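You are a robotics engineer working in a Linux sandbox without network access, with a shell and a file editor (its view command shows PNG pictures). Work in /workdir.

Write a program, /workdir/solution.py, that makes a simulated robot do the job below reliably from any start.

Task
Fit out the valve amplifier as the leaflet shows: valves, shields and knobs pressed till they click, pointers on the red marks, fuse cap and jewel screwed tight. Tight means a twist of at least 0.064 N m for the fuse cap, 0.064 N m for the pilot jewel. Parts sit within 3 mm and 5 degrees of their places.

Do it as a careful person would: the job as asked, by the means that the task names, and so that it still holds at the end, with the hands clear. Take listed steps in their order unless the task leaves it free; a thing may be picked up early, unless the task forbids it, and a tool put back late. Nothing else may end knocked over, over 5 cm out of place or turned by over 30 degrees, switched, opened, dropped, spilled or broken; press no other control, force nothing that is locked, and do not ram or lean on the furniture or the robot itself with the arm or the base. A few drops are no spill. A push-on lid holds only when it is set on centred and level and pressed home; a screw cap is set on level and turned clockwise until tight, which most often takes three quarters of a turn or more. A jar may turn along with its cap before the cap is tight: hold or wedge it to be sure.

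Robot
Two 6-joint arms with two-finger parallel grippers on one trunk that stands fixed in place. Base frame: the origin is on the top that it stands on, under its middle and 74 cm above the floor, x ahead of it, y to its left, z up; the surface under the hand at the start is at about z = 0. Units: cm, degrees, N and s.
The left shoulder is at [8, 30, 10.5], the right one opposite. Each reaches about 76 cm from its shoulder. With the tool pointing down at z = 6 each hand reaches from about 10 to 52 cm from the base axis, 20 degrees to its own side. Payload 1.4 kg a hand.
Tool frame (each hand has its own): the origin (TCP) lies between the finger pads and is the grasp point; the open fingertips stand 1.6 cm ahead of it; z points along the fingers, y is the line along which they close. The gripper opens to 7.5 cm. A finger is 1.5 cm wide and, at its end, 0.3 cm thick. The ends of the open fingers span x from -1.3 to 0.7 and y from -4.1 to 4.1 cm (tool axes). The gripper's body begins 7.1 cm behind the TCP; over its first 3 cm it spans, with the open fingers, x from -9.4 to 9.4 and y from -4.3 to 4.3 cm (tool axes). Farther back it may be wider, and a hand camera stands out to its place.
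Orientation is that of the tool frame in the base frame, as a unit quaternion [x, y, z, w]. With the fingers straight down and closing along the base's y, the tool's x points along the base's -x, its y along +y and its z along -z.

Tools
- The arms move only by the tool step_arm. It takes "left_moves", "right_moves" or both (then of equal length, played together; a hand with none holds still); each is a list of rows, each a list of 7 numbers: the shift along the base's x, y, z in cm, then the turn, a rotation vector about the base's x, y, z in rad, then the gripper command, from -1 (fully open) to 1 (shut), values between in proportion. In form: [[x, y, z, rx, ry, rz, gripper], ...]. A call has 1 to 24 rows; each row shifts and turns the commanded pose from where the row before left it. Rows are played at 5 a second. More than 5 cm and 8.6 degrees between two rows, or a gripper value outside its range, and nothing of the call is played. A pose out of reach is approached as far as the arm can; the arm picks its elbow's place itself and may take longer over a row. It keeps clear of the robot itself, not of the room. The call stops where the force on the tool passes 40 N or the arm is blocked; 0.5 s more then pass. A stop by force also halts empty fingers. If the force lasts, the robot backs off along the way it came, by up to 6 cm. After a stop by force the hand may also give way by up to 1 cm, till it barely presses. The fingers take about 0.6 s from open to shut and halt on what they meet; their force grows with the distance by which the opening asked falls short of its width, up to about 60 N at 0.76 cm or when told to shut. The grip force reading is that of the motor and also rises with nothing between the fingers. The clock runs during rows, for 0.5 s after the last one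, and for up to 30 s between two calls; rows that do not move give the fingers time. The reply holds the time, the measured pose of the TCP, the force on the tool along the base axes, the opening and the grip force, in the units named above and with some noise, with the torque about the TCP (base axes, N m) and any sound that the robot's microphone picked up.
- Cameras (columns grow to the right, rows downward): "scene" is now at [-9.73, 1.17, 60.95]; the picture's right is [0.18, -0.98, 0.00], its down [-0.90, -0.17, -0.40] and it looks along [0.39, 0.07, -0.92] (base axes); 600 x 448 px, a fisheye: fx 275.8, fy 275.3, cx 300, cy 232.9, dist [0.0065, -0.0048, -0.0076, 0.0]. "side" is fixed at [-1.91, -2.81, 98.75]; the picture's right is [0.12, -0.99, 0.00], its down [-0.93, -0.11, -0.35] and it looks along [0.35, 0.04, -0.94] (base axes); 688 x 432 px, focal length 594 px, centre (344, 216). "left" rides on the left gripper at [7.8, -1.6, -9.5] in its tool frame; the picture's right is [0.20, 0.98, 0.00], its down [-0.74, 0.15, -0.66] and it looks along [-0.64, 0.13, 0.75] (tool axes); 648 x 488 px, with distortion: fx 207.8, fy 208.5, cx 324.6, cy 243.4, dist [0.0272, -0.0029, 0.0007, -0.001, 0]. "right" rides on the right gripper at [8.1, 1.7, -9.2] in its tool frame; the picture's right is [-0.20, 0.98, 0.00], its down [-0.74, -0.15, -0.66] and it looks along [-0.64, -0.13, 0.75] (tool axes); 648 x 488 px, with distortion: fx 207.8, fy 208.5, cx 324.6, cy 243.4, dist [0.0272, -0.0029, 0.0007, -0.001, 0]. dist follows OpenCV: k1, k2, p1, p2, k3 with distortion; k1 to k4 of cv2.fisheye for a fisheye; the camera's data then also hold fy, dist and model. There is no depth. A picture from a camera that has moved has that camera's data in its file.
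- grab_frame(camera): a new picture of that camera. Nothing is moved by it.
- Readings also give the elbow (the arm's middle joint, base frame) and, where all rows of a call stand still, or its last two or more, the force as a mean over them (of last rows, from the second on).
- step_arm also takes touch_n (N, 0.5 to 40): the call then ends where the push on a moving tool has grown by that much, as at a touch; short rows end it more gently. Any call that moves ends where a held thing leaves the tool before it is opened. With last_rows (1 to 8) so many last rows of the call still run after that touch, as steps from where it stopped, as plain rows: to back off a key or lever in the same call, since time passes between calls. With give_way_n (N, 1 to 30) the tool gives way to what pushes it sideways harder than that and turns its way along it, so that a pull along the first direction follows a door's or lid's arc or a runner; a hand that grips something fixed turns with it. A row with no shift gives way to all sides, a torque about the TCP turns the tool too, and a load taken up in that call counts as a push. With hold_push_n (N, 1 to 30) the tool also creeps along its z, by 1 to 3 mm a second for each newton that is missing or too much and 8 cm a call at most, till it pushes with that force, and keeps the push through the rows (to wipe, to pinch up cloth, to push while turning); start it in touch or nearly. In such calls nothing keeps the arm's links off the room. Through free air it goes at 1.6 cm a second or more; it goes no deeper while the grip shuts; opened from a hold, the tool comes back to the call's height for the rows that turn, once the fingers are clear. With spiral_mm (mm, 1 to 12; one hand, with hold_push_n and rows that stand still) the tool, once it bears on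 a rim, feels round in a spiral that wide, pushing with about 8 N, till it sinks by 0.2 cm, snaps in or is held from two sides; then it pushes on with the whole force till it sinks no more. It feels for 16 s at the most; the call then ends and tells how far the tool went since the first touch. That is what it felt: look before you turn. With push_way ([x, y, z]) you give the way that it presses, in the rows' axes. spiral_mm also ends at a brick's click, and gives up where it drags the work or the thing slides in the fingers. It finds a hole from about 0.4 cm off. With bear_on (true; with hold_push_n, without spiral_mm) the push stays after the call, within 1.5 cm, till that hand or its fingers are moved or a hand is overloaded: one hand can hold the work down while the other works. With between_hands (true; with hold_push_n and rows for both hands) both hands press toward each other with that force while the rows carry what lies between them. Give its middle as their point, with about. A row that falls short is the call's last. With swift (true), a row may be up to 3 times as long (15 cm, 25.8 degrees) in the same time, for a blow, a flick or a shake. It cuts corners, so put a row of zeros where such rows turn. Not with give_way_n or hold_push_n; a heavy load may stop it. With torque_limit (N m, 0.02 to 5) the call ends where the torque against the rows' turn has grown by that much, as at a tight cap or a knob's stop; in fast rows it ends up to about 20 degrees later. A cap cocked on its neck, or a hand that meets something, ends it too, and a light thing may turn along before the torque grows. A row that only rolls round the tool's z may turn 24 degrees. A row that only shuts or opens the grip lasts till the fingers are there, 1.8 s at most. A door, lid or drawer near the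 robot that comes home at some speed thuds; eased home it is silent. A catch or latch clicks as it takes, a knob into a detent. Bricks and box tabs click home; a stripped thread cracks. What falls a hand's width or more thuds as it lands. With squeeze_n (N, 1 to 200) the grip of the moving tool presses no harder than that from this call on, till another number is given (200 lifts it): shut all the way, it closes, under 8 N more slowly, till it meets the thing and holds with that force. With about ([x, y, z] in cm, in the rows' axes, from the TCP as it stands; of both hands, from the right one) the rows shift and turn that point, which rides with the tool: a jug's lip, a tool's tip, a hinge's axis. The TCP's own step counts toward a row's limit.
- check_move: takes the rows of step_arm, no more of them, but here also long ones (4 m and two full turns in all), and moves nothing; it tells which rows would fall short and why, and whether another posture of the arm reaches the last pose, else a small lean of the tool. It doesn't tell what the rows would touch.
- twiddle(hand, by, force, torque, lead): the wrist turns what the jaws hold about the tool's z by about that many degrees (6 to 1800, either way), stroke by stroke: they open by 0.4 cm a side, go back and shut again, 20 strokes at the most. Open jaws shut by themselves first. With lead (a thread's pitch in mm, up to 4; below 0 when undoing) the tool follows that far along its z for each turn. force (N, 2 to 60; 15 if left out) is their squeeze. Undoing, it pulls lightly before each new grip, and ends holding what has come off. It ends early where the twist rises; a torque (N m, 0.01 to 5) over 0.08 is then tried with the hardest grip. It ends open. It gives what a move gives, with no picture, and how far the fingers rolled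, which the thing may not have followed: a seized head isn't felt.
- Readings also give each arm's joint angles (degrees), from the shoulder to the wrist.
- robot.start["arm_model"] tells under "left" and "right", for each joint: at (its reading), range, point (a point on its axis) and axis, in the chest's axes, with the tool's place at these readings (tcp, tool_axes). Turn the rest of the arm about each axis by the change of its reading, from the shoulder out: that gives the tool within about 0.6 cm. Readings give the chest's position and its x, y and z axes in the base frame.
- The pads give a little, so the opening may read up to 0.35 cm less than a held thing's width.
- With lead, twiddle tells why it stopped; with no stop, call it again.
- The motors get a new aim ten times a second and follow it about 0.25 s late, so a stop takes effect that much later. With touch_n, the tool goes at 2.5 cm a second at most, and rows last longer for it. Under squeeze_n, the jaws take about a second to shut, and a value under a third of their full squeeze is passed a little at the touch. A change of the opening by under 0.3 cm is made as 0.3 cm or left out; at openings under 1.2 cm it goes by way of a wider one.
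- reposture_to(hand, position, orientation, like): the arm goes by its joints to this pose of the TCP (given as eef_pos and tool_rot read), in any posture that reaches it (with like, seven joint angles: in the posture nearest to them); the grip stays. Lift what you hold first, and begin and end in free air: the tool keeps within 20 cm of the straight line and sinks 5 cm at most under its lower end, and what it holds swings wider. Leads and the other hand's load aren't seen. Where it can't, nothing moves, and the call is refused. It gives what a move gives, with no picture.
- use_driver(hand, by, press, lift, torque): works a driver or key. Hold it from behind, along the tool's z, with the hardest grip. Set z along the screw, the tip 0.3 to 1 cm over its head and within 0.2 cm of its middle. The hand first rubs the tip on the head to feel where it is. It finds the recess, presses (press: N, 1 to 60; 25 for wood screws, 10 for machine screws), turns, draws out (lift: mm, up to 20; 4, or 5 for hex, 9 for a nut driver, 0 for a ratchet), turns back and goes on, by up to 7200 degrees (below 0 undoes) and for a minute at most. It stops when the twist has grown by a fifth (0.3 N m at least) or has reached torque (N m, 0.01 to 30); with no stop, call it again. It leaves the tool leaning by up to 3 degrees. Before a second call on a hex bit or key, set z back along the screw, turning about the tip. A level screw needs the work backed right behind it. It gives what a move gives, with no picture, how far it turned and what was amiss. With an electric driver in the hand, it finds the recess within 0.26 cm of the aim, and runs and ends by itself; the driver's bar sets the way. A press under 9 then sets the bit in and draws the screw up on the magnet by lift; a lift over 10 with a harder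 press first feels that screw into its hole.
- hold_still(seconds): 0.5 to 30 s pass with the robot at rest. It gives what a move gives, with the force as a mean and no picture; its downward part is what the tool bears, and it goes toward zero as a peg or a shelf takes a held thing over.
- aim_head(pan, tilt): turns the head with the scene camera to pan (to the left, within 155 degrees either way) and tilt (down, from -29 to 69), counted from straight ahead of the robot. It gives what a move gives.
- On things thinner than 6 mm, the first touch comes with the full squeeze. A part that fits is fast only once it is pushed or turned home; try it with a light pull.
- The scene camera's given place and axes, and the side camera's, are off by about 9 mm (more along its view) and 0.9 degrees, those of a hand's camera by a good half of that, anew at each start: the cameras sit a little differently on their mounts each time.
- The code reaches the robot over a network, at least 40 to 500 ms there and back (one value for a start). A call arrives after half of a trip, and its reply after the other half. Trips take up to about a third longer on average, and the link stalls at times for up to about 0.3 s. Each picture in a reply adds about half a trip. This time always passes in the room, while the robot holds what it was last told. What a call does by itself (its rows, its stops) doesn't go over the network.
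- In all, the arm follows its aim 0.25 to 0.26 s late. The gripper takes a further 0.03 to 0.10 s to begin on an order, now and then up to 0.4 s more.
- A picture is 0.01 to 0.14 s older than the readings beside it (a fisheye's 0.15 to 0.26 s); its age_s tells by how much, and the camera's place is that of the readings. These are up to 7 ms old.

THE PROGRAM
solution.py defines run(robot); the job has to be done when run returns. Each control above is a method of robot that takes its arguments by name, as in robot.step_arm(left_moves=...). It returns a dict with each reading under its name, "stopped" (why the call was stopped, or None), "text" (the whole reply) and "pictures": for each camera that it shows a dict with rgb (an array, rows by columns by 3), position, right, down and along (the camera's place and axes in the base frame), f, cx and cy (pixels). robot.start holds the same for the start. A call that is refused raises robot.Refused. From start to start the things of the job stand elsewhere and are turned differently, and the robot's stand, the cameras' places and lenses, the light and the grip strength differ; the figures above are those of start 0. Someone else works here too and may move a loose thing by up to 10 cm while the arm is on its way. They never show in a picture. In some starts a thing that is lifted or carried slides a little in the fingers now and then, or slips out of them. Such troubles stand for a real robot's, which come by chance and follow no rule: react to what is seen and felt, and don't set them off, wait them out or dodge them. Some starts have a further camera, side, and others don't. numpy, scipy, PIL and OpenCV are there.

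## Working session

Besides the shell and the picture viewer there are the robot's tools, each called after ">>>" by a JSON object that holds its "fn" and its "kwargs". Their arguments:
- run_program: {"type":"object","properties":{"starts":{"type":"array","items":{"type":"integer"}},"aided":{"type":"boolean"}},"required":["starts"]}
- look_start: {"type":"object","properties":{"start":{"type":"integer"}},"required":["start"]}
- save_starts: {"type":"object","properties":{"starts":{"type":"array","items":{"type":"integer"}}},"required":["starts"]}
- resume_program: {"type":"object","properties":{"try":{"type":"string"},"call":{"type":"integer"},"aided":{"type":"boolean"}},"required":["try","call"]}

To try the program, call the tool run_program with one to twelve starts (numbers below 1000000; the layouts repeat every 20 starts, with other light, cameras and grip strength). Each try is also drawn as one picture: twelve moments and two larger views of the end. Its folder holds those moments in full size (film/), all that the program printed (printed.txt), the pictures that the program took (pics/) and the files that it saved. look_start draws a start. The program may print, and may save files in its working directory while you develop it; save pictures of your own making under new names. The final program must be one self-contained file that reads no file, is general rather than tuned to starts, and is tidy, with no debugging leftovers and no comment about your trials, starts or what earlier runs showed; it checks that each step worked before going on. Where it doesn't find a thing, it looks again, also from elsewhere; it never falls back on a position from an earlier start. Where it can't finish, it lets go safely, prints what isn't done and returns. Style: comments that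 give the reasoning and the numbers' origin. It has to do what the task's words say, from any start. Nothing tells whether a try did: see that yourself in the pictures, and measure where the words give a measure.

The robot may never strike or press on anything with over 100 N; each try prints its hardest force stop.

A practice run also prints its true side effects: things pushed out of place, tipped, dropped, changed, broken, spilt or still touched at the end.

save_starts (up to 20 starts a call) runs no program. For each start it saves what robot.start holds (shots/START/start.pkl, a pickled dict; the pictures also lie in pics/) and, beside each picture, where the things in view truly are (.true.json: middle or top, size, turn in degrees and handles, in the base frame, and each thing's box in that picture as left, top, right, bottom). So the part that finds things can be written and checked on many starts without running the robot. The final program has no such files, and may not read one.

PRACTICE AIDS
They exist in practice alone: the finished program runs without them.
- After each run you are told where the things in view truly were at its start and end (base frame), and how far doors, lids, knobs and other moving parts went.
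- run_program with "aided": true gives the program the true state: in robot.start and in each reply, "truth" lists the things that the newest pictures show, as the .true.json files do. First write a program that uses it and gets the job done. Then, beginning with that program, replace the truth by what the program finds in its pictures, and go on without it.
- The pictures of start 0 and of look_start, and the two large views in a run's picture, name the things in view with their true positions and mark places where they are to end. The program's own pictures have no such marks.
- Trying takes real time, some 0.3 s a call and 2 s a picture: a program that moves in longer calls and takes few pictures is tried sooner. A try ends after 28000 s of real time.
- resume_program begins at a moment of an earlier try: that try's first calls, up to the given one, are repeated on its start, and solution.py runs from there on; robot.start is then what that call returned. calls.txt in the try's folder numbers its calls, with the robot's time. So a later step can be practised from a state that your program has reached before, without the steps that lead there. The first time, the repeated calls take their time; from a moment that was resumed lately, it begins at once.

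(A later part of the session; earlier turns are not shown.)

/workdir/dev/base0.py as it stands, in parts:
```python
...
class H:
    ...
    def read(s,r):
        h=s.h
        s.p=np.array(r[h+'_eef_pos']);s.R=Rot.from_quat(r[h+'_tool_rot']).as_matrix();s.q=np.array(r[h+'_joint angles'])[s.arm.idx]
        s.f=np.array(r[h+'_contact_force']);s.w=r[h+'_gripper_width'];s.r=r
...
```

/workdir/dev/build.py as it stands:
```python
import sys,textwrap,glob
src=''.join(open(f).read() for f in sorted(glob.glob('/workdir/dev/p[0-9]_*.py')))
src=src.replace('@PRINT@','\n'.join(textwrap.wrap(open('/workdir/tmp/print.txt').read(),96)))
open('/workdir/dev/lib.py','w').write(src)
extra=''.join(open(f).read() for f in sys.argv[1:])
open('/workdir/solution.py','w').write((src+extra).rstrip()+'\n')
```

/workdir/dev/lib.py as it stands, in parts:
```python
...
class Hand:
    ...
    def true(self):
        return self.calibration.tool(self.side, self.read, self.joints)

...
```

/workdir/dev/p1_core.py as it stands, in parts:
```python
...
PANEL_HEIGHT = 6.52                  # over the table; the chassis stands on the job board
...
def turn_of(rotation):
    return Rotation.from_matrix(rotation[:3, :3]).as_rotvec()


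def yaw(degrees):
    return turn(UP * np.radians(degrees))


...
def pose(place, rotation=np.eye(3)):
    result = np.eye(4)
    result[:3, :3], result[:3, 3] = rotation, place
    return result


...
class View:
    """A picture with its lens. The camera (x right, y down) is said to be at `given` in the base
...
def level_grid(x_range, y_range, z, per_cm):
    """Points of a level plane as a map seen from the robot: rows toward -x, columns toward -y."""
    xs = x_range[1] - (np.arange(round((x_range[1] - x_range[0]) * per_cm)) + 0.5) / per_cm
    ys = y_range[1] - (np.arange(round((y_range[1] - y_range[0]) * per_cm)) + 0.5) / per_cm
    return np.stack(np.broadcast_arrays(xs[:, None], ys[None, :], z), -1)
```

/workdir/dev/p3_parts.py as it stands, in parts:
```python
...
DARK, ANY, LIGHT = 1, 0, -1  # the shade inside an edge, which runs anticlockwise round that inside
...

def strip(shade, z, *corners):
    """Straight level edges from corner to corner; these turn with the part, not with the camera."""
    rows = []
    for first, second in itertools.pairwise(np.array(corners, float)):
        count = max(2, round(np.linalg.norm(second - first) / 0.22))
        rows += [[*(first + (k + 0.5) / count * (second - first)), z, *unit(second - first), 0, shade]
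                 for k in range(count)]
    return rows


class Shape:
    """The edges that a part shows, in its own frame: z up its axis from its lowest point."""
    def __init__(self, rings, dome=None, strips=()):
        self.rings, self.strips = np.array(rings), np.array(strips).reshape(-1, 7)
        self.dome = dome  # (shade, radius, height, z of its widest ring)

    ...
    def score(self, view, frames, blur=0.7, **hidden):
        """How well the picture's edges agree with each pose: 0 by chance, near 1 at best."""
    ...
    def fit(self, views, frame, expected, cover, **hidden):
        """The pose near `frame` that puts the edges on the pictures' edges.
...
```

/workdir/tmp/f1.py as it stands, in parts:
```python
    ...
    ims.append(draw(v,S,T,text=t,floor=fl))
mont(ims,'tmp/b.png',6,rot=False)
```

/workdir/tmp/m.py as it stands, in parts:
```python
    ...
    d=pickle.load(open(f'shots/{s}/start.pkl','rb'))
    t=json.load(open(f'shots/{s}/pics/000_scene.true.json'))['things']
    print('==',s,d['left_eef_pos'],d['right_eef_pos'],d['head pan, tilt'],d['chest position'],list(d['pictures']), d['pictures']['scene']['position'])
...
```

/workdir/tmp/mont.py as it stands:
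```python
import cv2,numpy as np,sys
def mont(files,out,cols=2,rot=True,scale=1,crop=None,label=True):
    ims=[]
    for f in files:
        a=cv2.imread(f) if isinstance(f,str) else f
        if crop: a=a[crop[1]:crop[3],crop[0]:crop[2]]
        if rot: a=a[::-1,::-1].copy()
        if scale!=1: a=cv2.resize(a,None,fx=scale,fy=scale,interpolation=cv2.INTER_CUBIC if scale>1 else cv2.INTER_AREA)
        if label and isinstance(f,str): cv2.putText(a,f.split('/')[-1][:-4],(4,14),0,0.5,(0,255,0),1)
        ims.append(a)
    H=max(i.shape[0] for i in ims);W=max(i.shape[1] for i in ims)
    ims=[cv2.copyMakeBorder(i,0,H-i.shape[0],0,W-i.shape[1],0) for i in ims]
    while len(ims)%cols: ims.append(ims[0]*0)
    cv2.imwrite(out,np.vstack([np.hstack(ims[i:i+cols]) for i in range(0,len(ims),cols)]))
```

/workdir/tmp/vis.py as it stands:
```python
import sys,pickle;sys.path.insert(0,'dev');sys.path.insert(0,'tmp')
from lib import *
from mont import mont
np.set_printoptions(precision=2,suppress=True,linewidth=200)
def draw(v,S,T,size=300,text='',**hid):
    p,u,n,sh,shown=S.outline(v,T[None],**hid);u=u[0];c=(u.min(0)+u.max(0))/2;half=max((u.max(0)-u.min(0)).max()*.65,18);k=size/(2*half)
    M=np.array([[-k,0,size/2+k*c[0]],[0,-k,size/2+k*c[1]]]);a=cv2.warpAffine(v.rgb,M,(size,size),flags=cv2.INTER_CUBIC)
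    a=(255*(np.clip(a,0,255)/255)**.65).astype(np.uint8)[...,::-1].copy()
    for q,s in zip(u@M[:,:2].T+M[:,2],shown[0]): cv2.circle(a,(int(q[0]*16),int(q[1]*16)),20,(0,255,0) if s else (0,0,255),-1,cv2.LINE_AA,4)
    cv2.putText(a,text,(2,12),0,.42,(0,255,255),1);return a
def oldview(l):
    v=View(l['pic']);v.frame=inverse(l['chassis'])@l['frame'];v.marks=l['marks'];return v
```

View /workdir/start0/pics/000_scene.png

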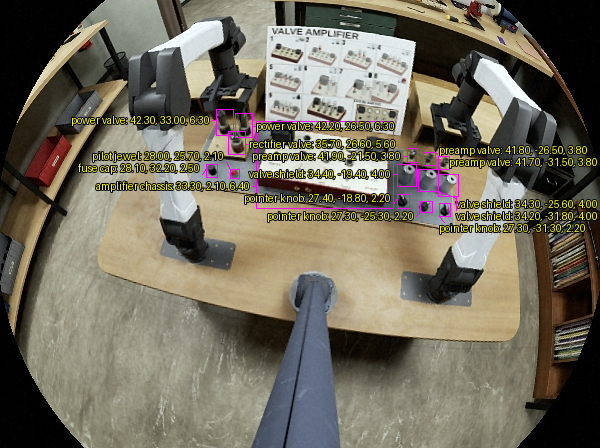

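View /workdir/start0/pics/000_side.png

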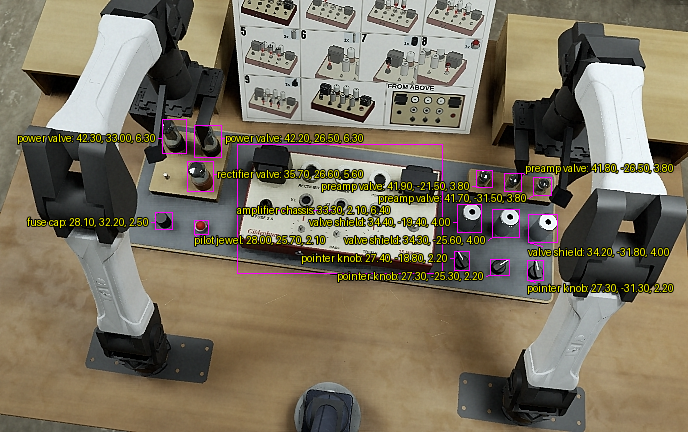

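```bash
cd /workdir; python3 - <<'E'
import json,pickle
t=json.load(open('shots/0/pics/000_side.true.json')) if __import__('os').path.exists('shots/0/pics/000_side.true.json') else None
import glob
print(glob.glob('shots/0/pics/*'))
print(json.dumps(t)[:1500])
for s in range(20):
    st=pickle.load(open(f'shots/{s}/start.pkl','rb'))
    print(s,st['head pan, tilt'],list(st['pictures']),st['left_eef_pos'],st['right_eef_pos'],st['left_gripper_width'])
print(st['text'][:1500])
E
cat runs/008_start5/out.txt | cut -c1-260 | head -90
```

```text
['shots/0/pics/000_scene.png', 'shots/0/pics/000_left.json', 'shots/0/pics/000_left.png', 'shots/0/pics/000_side.true.json', 'shots/0/pics/000_scene.json', 'shots/0/pics/000_scene.true.json', 'shots/0/pics/000_right.true.json', 'shots/0/pics/000_right.png', 'shots/0/pics/000_left.true.json', 'shots/0/pics/000_side.json', 'shots/0/pics/000_right.json', 'shots/0/pics/000_side.png']
{"time_s": 0.0, "things": [{"name": "amplifier chassis", "centre": [33.3, 2.1, 6.4], "size": [32.0, 17.0, 10.6], "yaw": -91.0, "tilt": 0, "foot_top_z": [1.1, 11.7], "box": [237, 144, 442, 273]}, {"name": "mains fuse", "centre": [35.8, 33.1, 2.7], "size": [0.6, 0.6, 3.2], "yaw": -91.0, "tilt": 0, "foot_top_z": [1.1, 4.3]}, {"name": "rectifier valve", "centre": [35.7, 26.6, 5.6], "size": [3.3, 3.3, 7.8], "yaw": -91.0, "tilt": 0, "foot_top_z": [1.7, 9.5], "box": [187, 161, 213, 191]}, {"name": "power valve", "centre": [42.3, 33.0, 6.3], "size": [3.3, 3.3, 9.2], "yaw": -91.0, "tilt": 0, "foot_top_z": [1.7, 10.9], "box": [162, 119, 186, 153]}, {"name": "power valve", "centre": [42.2, 26.5, 6.3], "size": [3.3, 3.3, 9.2], "yaw": -91.0, "tilt": 0, "foot_top_z": [1.7, 10.9], "box": [194, 125, 221, 157]}, {"name": "preamp valve", "centre": [41.9, -21.5, 3.8], "size": [2.1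, 2.1, 5.3], "yaw": -91.0, "tilt": 0, "foot_top_z": [1.1, 6.4], "box": [476, 170, 492, 187]}, {"name": "preamp valve", "centre": [41.8, -26.5, 3.8], "size": [2.1, 2.1, 5.3], "yaw": -91.0, "tilt": 0, "foot_top_z": [1.1, 6.4], "box": [504, 173, 521, 191]}, {"name": "preamp valve", "centre": [41.7, -31.5, 3.8], "size": [2.1, 2.1, 5.3], "yaw": -91.0, "tilt": 0, "foot_top_z": [1.1, 6.4], "box": [533, 177, 551, 195]}, {"name": "valve shield", "centre": [34.4, -19.4, 4.0], "size": [3.0, 3.0, 5.8], "yaw": -91.0, "tilt": 0, "foot_top_z": [1.1, 7.0], "box": [457, 204, 481, 232]}, {"name": "valve shield", "centre": [34.3, -25.6, 
0 [10.5, 66.6] ['scene', 'right', 'left', 'side'] [39.63, 29.55, 11.63] [39.7, -29.53, 11.88] 7.5
1 [-16.1, 54.0] ['scene', 'right', 'left', 'side'] [30.71, 29.55, 11.46] [39.61, -29.53, 11.98] 7.5
2 [-16.6, 37.8] ['scene', 'right', 'left', 'side'] [39.78, 29.47, 12.31] [39.73, -29.53, 11.92] 7.5
3 [19.1, 64.8] ['scene', 'right', 'left', 'side'] [30.61, 29.54, 11.82] [39.73, -29.48, 11.9] 7.5
4 [-20.7, 59.2] ['scene', 'right', 'left', 'side'] [30.48, 29.56, 12.15] [39.72, -29.45, 11.89] 7.49
5 [12.1, 43.7] ['scene', 'right', 'left', 'side'] [39.62, 29.47, 11.35] [39.85, -29.5, 11.92] 7.5
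6 [-8.5, 67.9] ['scene', 'right', 'left', 'side'] [39.68, 29.53, 13.25] [39.76, -29.5, 11.91] 7.5
7 [12.4, 68.8] ['scene', 'right', 'left', 'side'] [39.94, 29.52, 11.12] [39.73, -29.5, 11.91] 7.5
8 [-15.8, 57.3] ['scene', 'right', 'left', 'side'] [39.9, 29.43, 11.13] [39.46, -29.54, 12.24] 7.5
9 [-6.2, 31.9] ['scene', 'right', 'left', 'side'] [39.81, 29.7, 10.73] [39.78, -29.55, 11.94] 7.5
10 [9.2, 31.9] ['scene', 'right', 'left', 'side'] [39.62, 29.52, 11.7] [39.36, -29.55, 12.4] 7.5
11 [-18.8, 44.9] ['scene', 'right', 'left', 'side'] [39.73, 29.47, 12.96] [39.76, -29.45, 11.88] 7.5
12 [27.6, 68.8] ['scene', 'right', 'left', 'side'] [39.81, 29.5, 11.29] [39.72, -29.55, 11.91] 7.5
13 [1.6, 47.6] ['scene', 'right', 'left', 'side'] [39.77, 29.47, 12.59] [39.64, -29.5, 11.94] 7.5
14 [-13.1, 56.2] ['scene', 'right', 'left', 'side'] [39.73, 29.51, 12.49] [39.81, -29.46, 12.02] 7.5
15 [-1.1, 38.6] ['scene', 'right', 'left', 'side'] [39.78, 29.53, 12.48] [39.79, -29.52, 12.64] 7.49
16 [-5.2, 60.5] ['scene', 'right', 'left', 'side'] [39.5, 29.51, 13.84] [39.73, -29.52, 11.94] 7.5
17 [-0.6, 63.2] ['scene', 'right', 'left', 'side'] [39.82, 29.53, 12.49] [39.72, -29.51, 11.91] 7.5
18 [16.4, 44.6] ['scene', 'right', 'left', 'side'] [39.67, 29.49, 12.69] [39.74, -29.56, 11.9] 7.5
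19 [-4.0, 60.2] ['scene', 'right', 'left', 'side'] [39.73, 29.44, 12.49] [39.51, -29.56, 12.07] 7.5
clock: 0.0
left_eef_pos: [39.73, 29.44, 12.49]
left_tool_rot: [-0.001, 1.0, -0.004, -0.007]
left_contact_force: [-1.4, 0.8, 0.3]
left_moment: [-0.01, 0.01, -0.02]
left_gripper_width: 7.5
left_grip_force: 0.1
left_joint angles: [0.6, 25.4, 0.0, 73.5, 81.8, 89.5, 0.7]
left_elbow: [19.28, 29.88, 34.31]
right_eef_pos: [39.51, -29.56, 12.07]
right_tool_rot: [0.0, 1.0, 0.003, -0.018]
right_contact_force: [-0.2, -0.9, 0.0]
right_moment: [0.0, -0.02, 0.0]
right_gripper_width: 7.5
right_grip_force: 0.1
right_joint angles: [0.5, 26.2, 0.0, 73.7, 82.3, 89.6, 0.5]
right_elbow: [19.7, -29.9, 34.2]
chest position: [-0.0, -0.0, 10.5]
chest axes: [[1.0, 0.0, 0.0], [0.0, 1.0, 0.0], [0.0, 0.0, 1.0]]
head pan, tilt: [-4.0, 60.2]
left [46, 46, 43, 48, 49] True
right [42, 44, 39, 48, 47] True
mode 2
== fuse 1.0447471059401097 56.027137016602026 1.7 -46.497052842136014
truth (array([ 1.9 , 30.96, -3.82]), np.float64(0.5), 0)
  settled [-0.    0.05 -0.14] [ 0.15 -0.26 -0.11  0.18  0.07  0.16] 5.8
at [ 0.06  0.07 -0.07  0.01  0.   -0.  ]
width 0.53 []
truth (array([ 2.  , 30.96, -3.82]), np.float64(0.5), 0)
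held [1.05 0.   3.68]
watch 20 16 43.502947157863986
  settled [ 0.11 -0.03 -0.03] [ 0.15  0.17 -0.29  0.55  0.1   0.24] 6.1
  settled [ 0.05 -0.04 -0.05] [ 0.03 -0.01 -0.13  0.27 -0.04 -0.22] 5.7
  settled [0.03 0.12 0.07] [ 0.21  0.37 -0.19  0.08 -0.01 -0.05] 5.7
hover tip [-0.    0.08  2.19] truth (array([-2.42, 12.44,  3.38]), np.float64(258.5), 2) apart 3.0046556787772776
down 1.4 [ 0.17 -0.08  1.65] [ 0.3 -0.8  2.1] (array([-2.22, 12.25,  2.88]), np.float64(258.5), 3) []
down 1.0 [ 0.18 -0.09  1.18] [-1.2 -0.8  2.4] (array([-2.22, 12.25,  2.38]), np.float64(258.5), 3) []
down 0.6 [ 0.19 -0.08  0.93] [-0.1 -0.9  1.8] (array([-2.22, 12.25,  2.08]), np.float64(258.5), 3) []
down 0.2 [ 0.17 -0.12  0.53] [-0.9 -0.1  1.5] (array([-2.22, 12.25,  1.78]), np.float64(258.5), 3) []
down -0.2 [ 0.17 -0.12  0.36] [-0.3 -1.1  6.3] (array([-2.22, 12.25,  1.58]), np.float64(258.5), 3) []
END (array([-2.21, 12.15,  1.58]), np.float64(259.5), 0) []
== fuse cap 1.5666666666666667 11.588870627169042
arc -47 ##########....#####............#########..#######
-121.51264575654052 -166.5126457565405
truth (array([-5.78, 29.96, -4.02]), np.float64(0.5), 0)
  settled [-0.12  0.07 -0.11] [ 0.06 -0.3  -0.12 -0.09 -0.16 -0.08] 5.8
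at [-0.05  0.04 -0.07  0.    0.    0.  ]
width 2.01 []
truth (array([-5.88, 30.16, -4.02]), np.float64(-0.5), 1)
held [-0.09  0.    3.01]
watch 26 12 35.0
  settled [-0.1   0.04 -0.01] [-0.09  0.22 -0.25  0.1   0.03 -0.35] 6.1
  settled [0.01 0.01 0.03] [-0.03 -0.16  0.22 -0.24 -0.1   0.02] 5.7
hover tip [0.   0.01 3.63] truth (array([-2.02, 12.45,  4.78]), np.float64(226.5), 1) apart 2.439721300104896
down 2.9 [-0.02 -0.14  3.04] [ 0.9 -1.4  0.8] []
down 2.6 [ 0.02 -0.1   2.73] [ 2.2 -4.   2.2] []
down 2.3 [ 0.01 -0.16  2.41] [ 0.5 -2.2  1.9] []
down 2.0 [-0.07 -0.04  2.03] [ 1.4 -2.7  0.2] []
down 1.7 [-0.02 -0.13  1.94] [ 0.9 -1.4  2.8] []
down 1.4 [-0.04 -0.14  1.93] [ 1.6 -2.8  5.3] []
down 1.1 [ 0.02 -0.09  1.91] [ 2.5 -3.4  7.2] []
down 0.8 [ 0.02 -0.09  1.9 ] [ 0.3 -1.8  8.7] []
down 0.5 [ 0.04 -0.08  1.86] [ 1.8 -1.6 10. ] []
set (array([-2.02, 12.45,  3.08]), np.float64(226.5), 3)
stroke 0 15.0 lag 0.96 mz 0.09 z 1.76 [-1.3 -1.3 11.5] 2.01 []
stroke 0 30.0 lag 1.12 mz 0.09 z 1.66 [-1.8  0.2  7.7] 2.01 []
stroke 0 44.999999999999986 lag 1.23 mz 0.1 z 1.30 [-2.1  1.   8.3] 2.02 []
(array([-2.21, 12.05,  2.48]), np.float64(177.5), 6)
stroke 1 15.0 lag 1.13 mz 0.08 z 0.72 [-1.1 -2.2  1.9] 2.06 []
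stroke 1 30.0 lag 1.00 mz 0.08 z 0.65 [-2.5  1.3  1.9] 2.11 []
stroke 1 44.999999999999986 lag 1.54 mz 0.06 z 0.62 [-5.5  6.4  1.6] 2.12 []
(array([-2.21, 12.15,  2.48]), np.float64(137.5), 0)
stroke 2 15.0 lag 0.69 mz 0.08 z 0.64 [-1.9  0.1 -0.4] 2.02 []
stroke 2 30.0 lag 1.05 mz 0.06 z 0.60 [-4.7  3.4  0.1] 2.06 []
stroke 2 44.999999999999986 lag 1.22 mz 0.05 z 0.54 [-4.4  4.6  3.2] 2.11 []
(array([-2.21, 12.15,  2.48]), np.float64(92.5), 0)
stroke 3 15.0 lag 1.00 mz 0.08 z 0.63 [-2.1  2.6 -0.3] 2.06 []
stroke 3 30.0 lag 1.19 mz 0.05 z 0.57 [-2.7  1.3  1.8] 2.09 []
stroke 3 44.999999999999986 lag 1.05 mz 0.1 z 0.53 [-3.   5.9 -0.2] 2.14 []
(array([-2.21, 12.15,  2.48]), np.float64(46.5), 0)
stroke 4 15.0 lag 0.61 mz 0.07 z 0.53 [-2.8  1.9 -0.4] 2.01 []
stroke 4 30.0 lag 1.18 mz 0.12 z 0.51 [-3.5  4.   0.6] 2.06 []
stroke 4 44.999999999999986 lag 1.36 mz 0.04 z 0.47 [-3.4  3.1  1.7] 2.11 []
(array([-2.21, 12.15,  2.38]), np.float64(1.5), 0)
stroke 5 15.0 lag 0.48 mz 0.08 z 0.65 [-3.   3.  -1.1] 2.06 []
stroke 5 30.0 lag 0.85 mz 0.09 z 0.62 [-2.7  4.5 -0.1] 2.09 []
stroke 5 44.999999999999986 lag 1.13 mz 0.06 z 0.57 [-3.   2.3  2.1] 2.14 []
(array([-2.21, 12.15,  2.38]), np.float64(-41.5), 0)
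stroke 6 15.0 lag 0.94 mz 0.06 z 0.64 [1.  1.  0.7] 2.02 []
stroke 6 30.0 lag 1.47 mz 0.08 z 0.62 [-0.9  0.4  2.5] 2.06 []
stroke 6 44.999999999999986 lag 1.32 mz 0.0 z 0.55 [-1.8  3.5  3.4] 2.11 []
(array([-2.21, 12.15,  2.38]), np.float64(-86.5), 0)
stroke 7 15.0 lag 0.54 mz 0.08 z 0.57 [-4.1  4.7 -0.1] 2.06 []
stroke 7 30.0 lag 1.22 mz 0.08 z 0.54 [-2.3  3.3  1.4] 2.09 []
stroke 7 44.999999999999986 lag 0.88 mz 0.06 z 0.49 [-6.1  7.8  0.4] 2.14 []
(array([-2.21, 12.15,  2.38]), np.float64(231.5), 0)
stroke 8 15.0 lag 0.02 mz 0.06 z 0.54 [-0.8  0.2  1.5] 2.02 []
stroke 8 30.0 lag 0.53 mz 0.04 z 0.53 [-0.5  1.   1.5] 2.06 []
stroke 8 44.999999999999986 lag 0.96 mz 0.03 z 0.45 [-4.2  5.1 -0.7] 2.11 []
(array([-2.21, 12.15,  2.38]), np.float64(184.5), 0)
END (array([-2.21, 12.15,  2.38]), np.float64(184.5), 0) []
== jewel over 15 1.5454488400896609 -48.690555047747964 0.6104043941105992 -71.24857644334617
truth (array([-5.71, 23.46, -4.42]), np.float64(0.5), 0)
  settled [-0.04 -0.05 -0.1 ] [-0.16 -0.12 -0.17  0.23 -0.07 -0.39] 5.5
at [ 0.02 -0.07  1.52 -0.   -0.    0.01]
width 0.0 []
truth (array([-5.71, 23.46, -4.42]), np.float64(0.5), 0)
held [0.66 0.   3.36]
no watch
  settled [-0.   -0.08  0.07] [-0.03  0.06  0.04  0.15  0.05  0.11] 6.3
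```

```bash
cd /workdir; python3 - <<'E'
import re
s=open('dev/p3_parts.py').read()
s=s.replace("self.rings, self.strips = np.array(rings), np.array(strips).reshape(-1, 7)","self.rings, self.strips = np.reshape(rings, (-1, 7)), np.reshape(strips, (-1, 7))")
s=s.replace('''def strip(shade, z, *corners):''','''def strip(shade, z, *corners, pitch=0.22):''').replace("round(np.linalg.norm(second - first) / 0.22))","round(np.linalg.norm(second - first) / pitch))")
open('dev/p3_parts.py','w').write(s)
E
python3 dev/build.py
cat > tmp/ch.py <<'E'
from vis import *
import json,time
CH=Shape([],strips=strip(LIGHT,0,(2,16),(-8.5,16),(-8.5,-16),(2,-16),pitch=1.0)+strip(LIGHT,0,(8.5,-8.5),(8.5,8.5),pitch=1.2)
  +strip(DARK,5.2,(8.3,9.2),(8.3,14.8),pitch=1)+strip(DARK,5.2,(8.3,-14.8),(8.3,-9.2),pitch=1)
  +strip(DARK,0,(2.3,14.8),(2.3,9.2),pitch=1)+strip(DARK,0,(2.3,-9.2),(2.3,-14.8),pitch=1)
  +strip(DARK,-5.4,(-8.5,16),(-8.5,-16),pitch=1.5))
ims=[]
for s in range(20):
    st=pickle.load(open(f'shots/{s}/start.pkl','rb'));v=View(st['pictures']['scene'])
    tr=[t for t in json.load(open(f'shots/{s}/pics/000_scene.true.json'))['things'] if 'chassis' in t['name']][0]
    t0=time.time();G=level_grid((18,45),(-18,18),PANEL_HEIGHT,2).reshape(-1,3);F=[]
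    for a in range(-12,13,3):
        f=np.repeat(pose([0,0,0],yaw(a))[None],len(G),0);f[:,:3,3]=G;F.append(f)
    F=np.concatenate(F);sc=CH.score(v,F,1.5);i=sc.argmax();j=np.where(np.linalg.norm(F[:,:3,3]-F[i,:3,3],axis=1)>4,sc,-1).argmax()
    T=CH.fit([v],F[i],F[i],np.diag([1,1,.01,.001,.001,.05])**2)
    print(s,'%.2f %.2f'%(sc[i],sc[j]),T[:2,3]-tr['centre'][:2],round(np.degrees(turn_of(T)[2])-tr['yaw']-90,1),'%.2f %.1fs'%(CH.score(v,T[None],1.0)[0],time.time()-t0))
    ims.append(draw(v,CH,T,text=str(s))[::-1,::-1].copy())
mont(ims,'tmp/b.png',5,rot=False)
E
cd /workdir; PYTHONPATH=tmp python3 tmp/ch.py
```

```text
Traceback (most recent call last):
  File "/workdir/tmp/ch.py", line 1, in <module>
    from vis import *
  File "/workdir/tmp/vis.py", line 2, in <module>
    from lib import *
  File "/workdir/dev/lib.py", line 5, in <module>
    import cv2
ModuleNotFoundError: No module named 'cv2'
```

View /workdir/tmp/b.png

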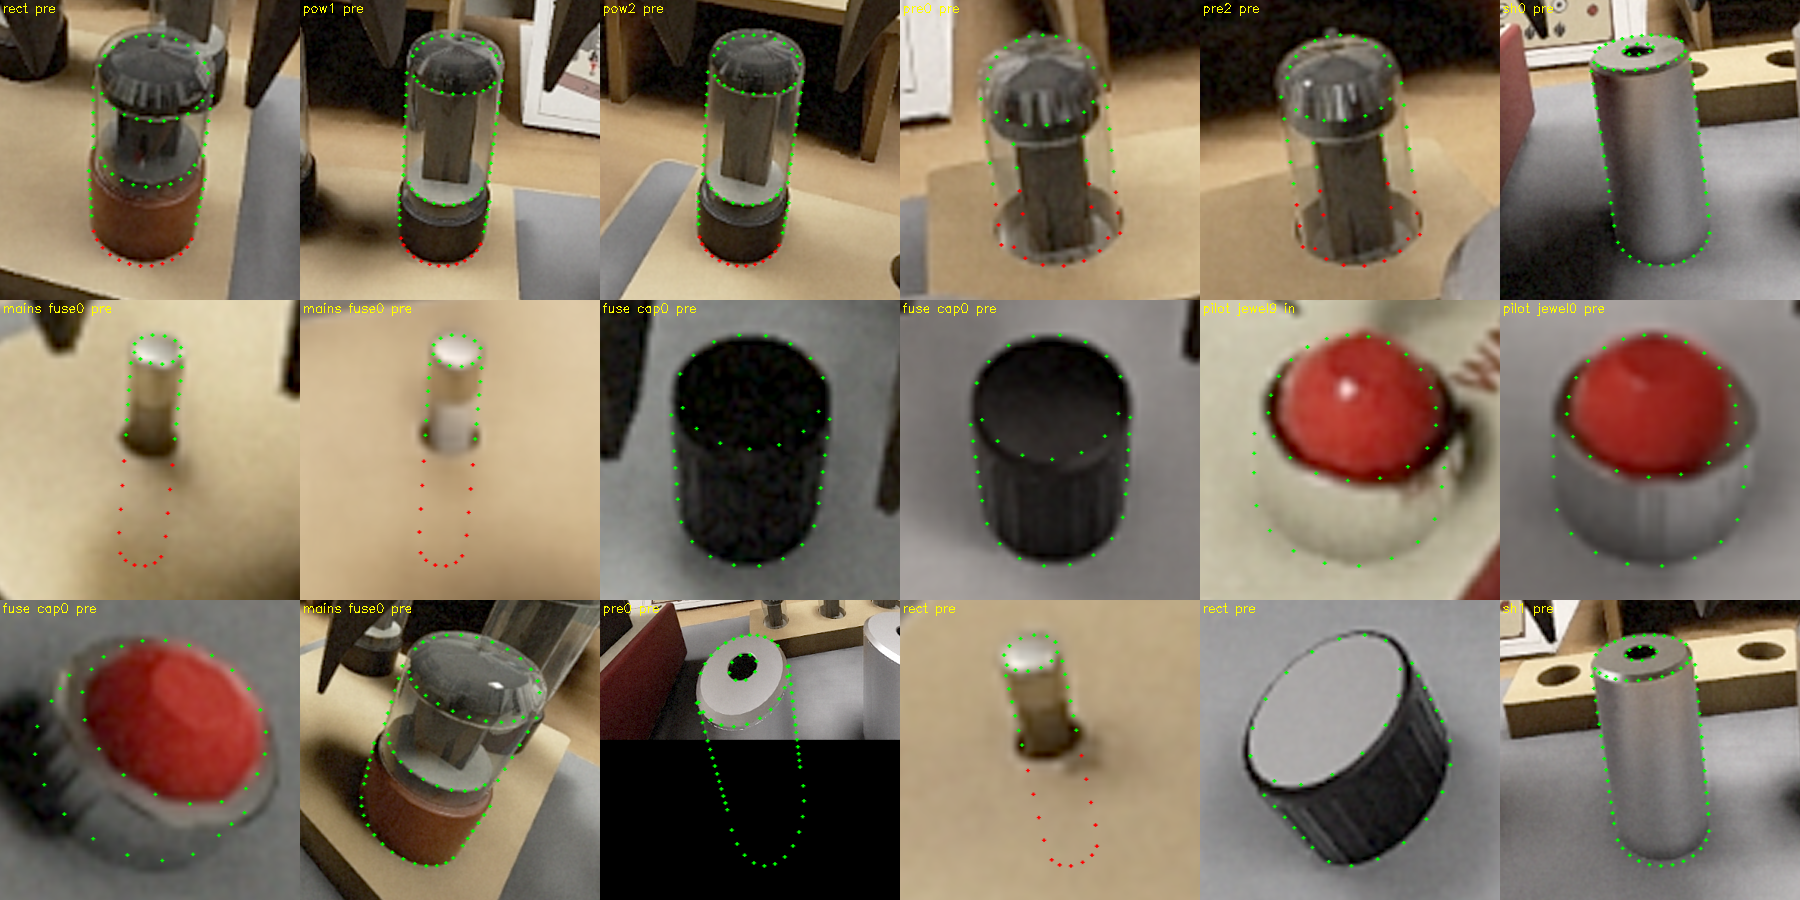

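```bash
cd /workdir; python3 tmp/ch.py
```

```text
0 0.89 0.46 [1.45 0.7 ] -1.5 0.87 1.0s
1 0.87 0.49 [2.62 1.59] -0.5 0.80 0.9s
2 0.82 0.48 [-0.66 -0.19] 0.2 0.68 0.9s
3 0.88 0.54 [ 0.57 -0.08] -1.5 0.89 0.9s
4 0.89 0.47 [0.42 0.79] 0.0 0.86 0.9s
5 0.80 0.45 [-0.42 -0.07] 0.3 0.79 0.9s
6 0.74 0.42 [-1.45 -0.82] 0.3 0.65 0.9s
7 0.69 0.38 [-0.83  0.16] -0.0 0.57 0.9s
8 0.82 0.47 [-0.61 -0.16] -0.0 0.68 1.0s
9 0.79 0.49 [0.03 1.12] 0.9 0.70 0.9s
10 0.83 0.49 [0.74 0.19] 0.6 0.78 0.9s
11 0.90 0.51 [-1.15  0.1 ] -0.3 0.80 0.9s
12 0.92 0.52 [3.08 0.3 ] 0.1 0.93 0.9s
13 0.88 0.53 [ 1.26 -0.2 ] 0.6 0.81 0.9s
14 0.85 0.45 [-0.46  0.08] -0.4 0.80 0.9s
15 0.87 0.48 [-0.54  0.99] -0.9 0.80 0.9s
16 0.90 0.49 [1.69 0.32] 0.2 0.87 0.9s
17 0.82 0.48 [0.46 0.5 ] -0.4 0.73 0.9s
18 0.91 0.50 [ 0.89 -0.74] 0.5 0.87 0.9s
19 0.88 0.51 [ 1.07 -1.23] -0.0 0.86 0.9s
```

View /workdir/tmp/b.png

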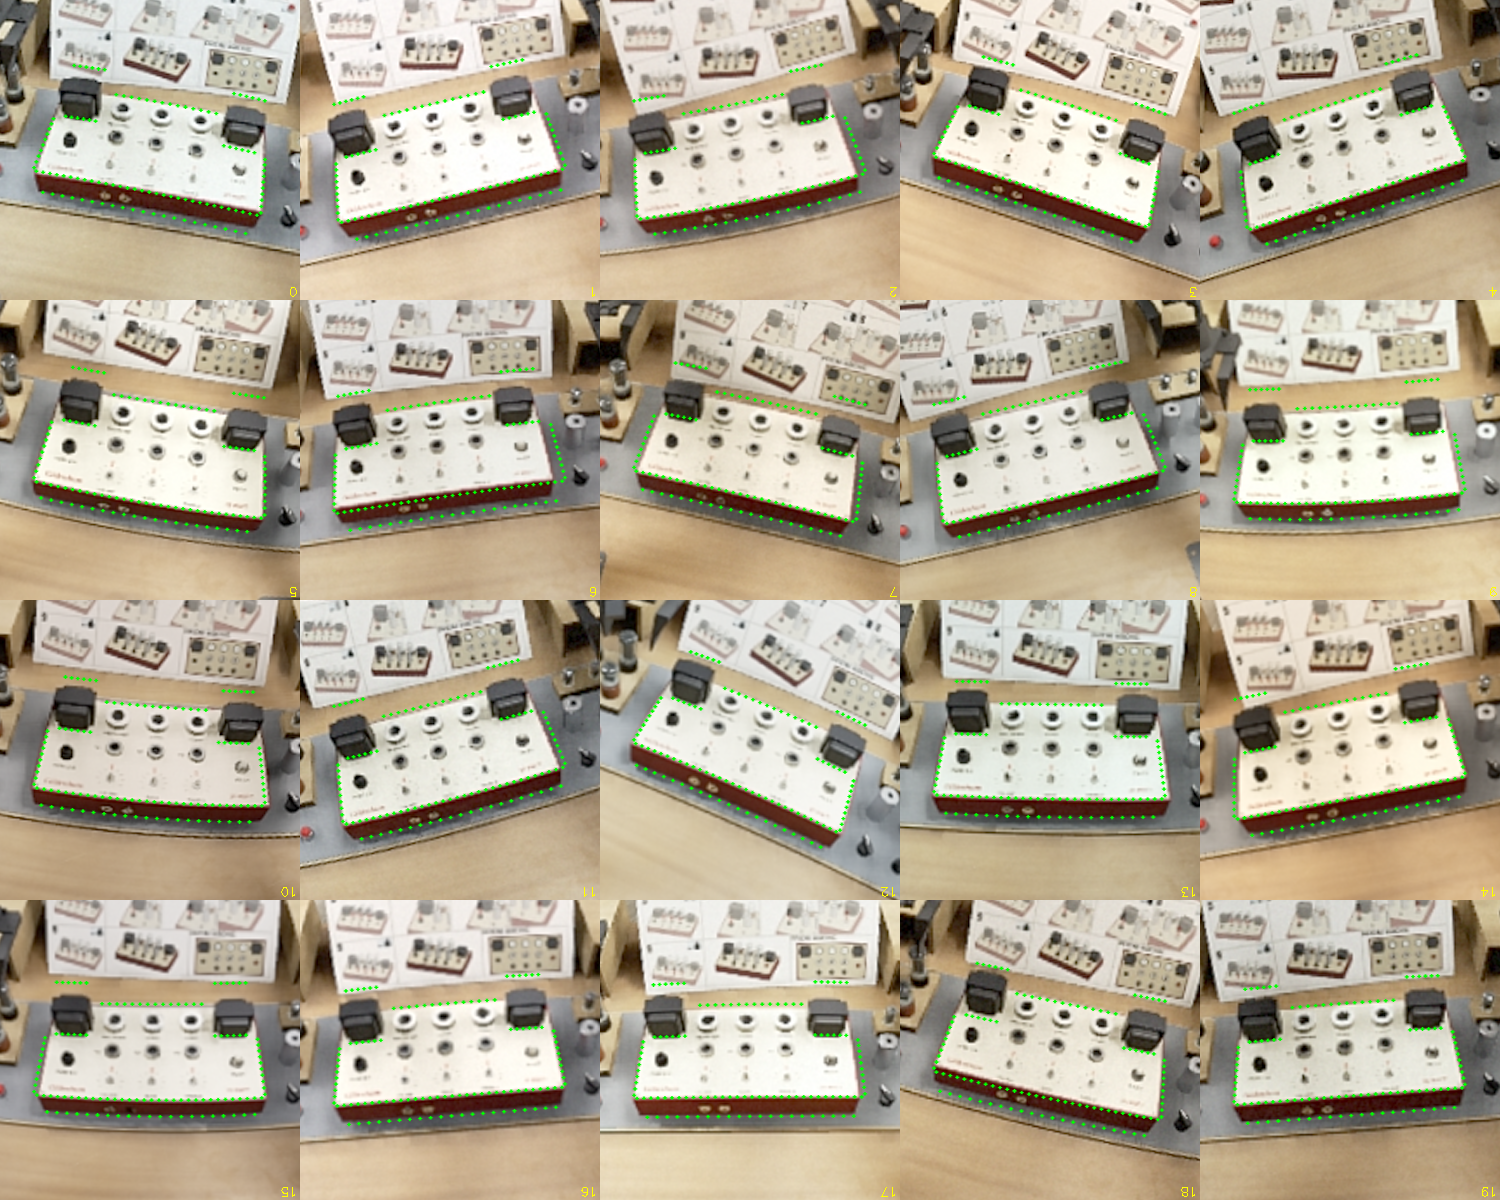

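```bash
cd /workdir; python3 - <<'E'
s=open('tmp/ch.py').read()
s=s.replace("  +strip(DARK,5.2,(8.3,9.2),(8.3,14.8),pitch=1)+strip(DARK,5.2,(8.3,-14.8),(8.3,-9.2),pitch=1)\n","")
s=s.replace("np.diag([1,1,.01,.001,.001,.05])**2)","np.diag([2,2,2,.02,.02,.05])**2);T=CH.fit([v],T,T,np.diag([2,2,2,.02,.02,.05])**2)").replace("T[:2,3]-tr['centre'][:2]","T[:3,3]-[*tr['centre'][:2],6.52]")
open('tmp/ch.py','w').write(s)
E
python3 tmp/ch.py
```

```text
0 0.93 0.54 [ 2.35  0.72 -0.91] 0.5 0.95 0.8s
1 0.93 0.50 [ 3.78  2.1  -1.53] 0.1 0.94 0.8s
2 0.88 0.49 [-0.14  0.14 -0.86] 0.2 0.80 0.8s
3 0.94 0.55 [ 0.91 -0.12 -0.59] -1.6 0.95 0.8s
4 0.94 0.50 [ 1.04  0.64 -1.06] 0.2 0.95 0.8s
5 0.92 0.51 [ 0.   -0.02 -0.89] -0.4 0.93 0.8s
6 0.80 0.46 [-0.27 -0.52 -1.37] -0.2 0.79 0.8s
7 0.79 0.45 [ 0.88  0.4  -3.14] 0.1 0.93 0.8s
8 0.88 0.49 [-0.19  0.06 -0.79] -0.0 0.81 0.8s
9 0.87 0.56 [ 0.79  1.14 -1.24] 1.5 0.82 0.8s
10 0.91 0.55 [0.3  0.02 0.79] 0.3 0.92 0.8s
11 0.90 0.47 [-0.1   0.78 -2.08] 0.3 0.94 0.8s
12 0.92 0.56 [2.75 0.19 0.5 ] 0.6 0.94 0.8s
13 0.92 0.53 [ 0.73 -0.47  0.92] 0.3 0.93 0.8s
14 0.92 0.47 [ 0.52 -0.18 -1.59] -0.3 0.93 0.8s
15 0.92 0.51 [ 0.19  0.66 -1.64] -0.7 0.95 0.7s
16 0.94 0.50 [ 2.31  0.4  -0.83] 0.4 0.94 0.8s
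17 0.90 0.49 [ 1.68  1.04 -1.97] 0.2 0.94 0.8s
18 0.93 0.52 [ 2.14 -0.64 -1.07] -0.8 0.95 0.7s
19 0.94 0.52 [ 1.58 -1.09 -0.77] -0.4 0.95 0.8s
```

```bash
cd /workdir; cat tmp/sc.py; sed -n '/^hold/,$p' runs/009_start5/out.txt | cut -c1-330 | head -14; python3 - <<'E'
import pickle,numpy as np
st=pickle.load(open('shots/5/start.pkl','rb'));print(st['arm_model']['right'])
E
```

```text
import sys,pickle;sys.path.insert(0,'dev')
from lib import *
np.set_printoptions(precision=1,suppress=True,linewidth=200)
st=pickle.load(open('shots/5/start.pkl','rb'));A=Arm(st,'left')
steps,res=pickle.load(open('runs/009_start5/log.pkl','rb'))
def seg(p,a,b):
    t=np.clip((p-a)@(b-a)/((b-a)@(b-a)),0,1);return np.linalg.norm(p-a-t[:,None]*(b-a),axis=1).min()
rows=[]
for q,T,txt in res:
    ok='every row' in txt
    if not ok and 'no clear' not in txt: continue
    _,pts,_=A.chain(q);P=carry(T,hand_points(7.5))
    rows.append((seg(P,A.foot*[1,1,0],A.foot*[1,1,0]+UP*10.5),seg(P,pts[1],pts[2]),ok,q,txt))
for r in sorted(rows,key=lambda r:min(r[:2])):
    if min(r[:2])<9.5 and r[2] or not r[2]: print('%.1f %.1f'%r[:2],r[2],r[3],'' if r[2] else r[4][80:110])
hold [0.89 0.89 0.96 1.06 1.08 1.  ]
hold [0.97 0.88 0.99 1.04 1.1  1.08]
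hold [0.97 0.82 1.09 0.94 0.99 0.98]
21 3.0 every row is in reach
26 14.0 every row is in reach
24 16.0 every row is in reach
13 11.0 every row is in reach
10 13.0 every row is in reach
17 18.0 every row is in reach
22 5.0 every row is in reach
15 16.0 every row is in reach
20 12.0 every row is in reach
25 12.0 every row is in reach
23 16.0 every row is in reach
{'at': [0.53, 26.26, 0.0, 73.76, 81.43, 89.44, 0.5], 'range': [[-148.0, 173.0], [-88.0, 118.0], [0.0, 0.0], [2.0, 175.0], [-88.0, 88.0], [2.0, 178.0], [-118.0, 118.0]], 'point': [[6.0, -30.0, -4.09], [8.0, -29.98, 0.0], [8.0, -29.98, 0.0], [19.68, -29.87, 23.68], [44.85, -29.64, 25.33], [48.61, -29.61, 17.83], [44.57, -29.61, 14.4]], 'axis': [[0.0, 0.0, 1.0], [-0.0092, 1.0, 0.0], [0.0, 0.0, 0.0], [-0.0092, 1.0, 0.0], [-0.0092, 1.0, 0.0], [-0.9996, -0.0092, 0.0253], [-0.0253, 0.0095, -0.9996]], 'slides': [False, False, False, False, False, False, False], 'tcp': [39.84, -29.49, 1.42], 'tool_axes': [[-0.9997, -0.0004, 0.0253], [-0.0001, 1.0, 0.0095], [-0.0253, 0.0095, -0.9996]]}
```

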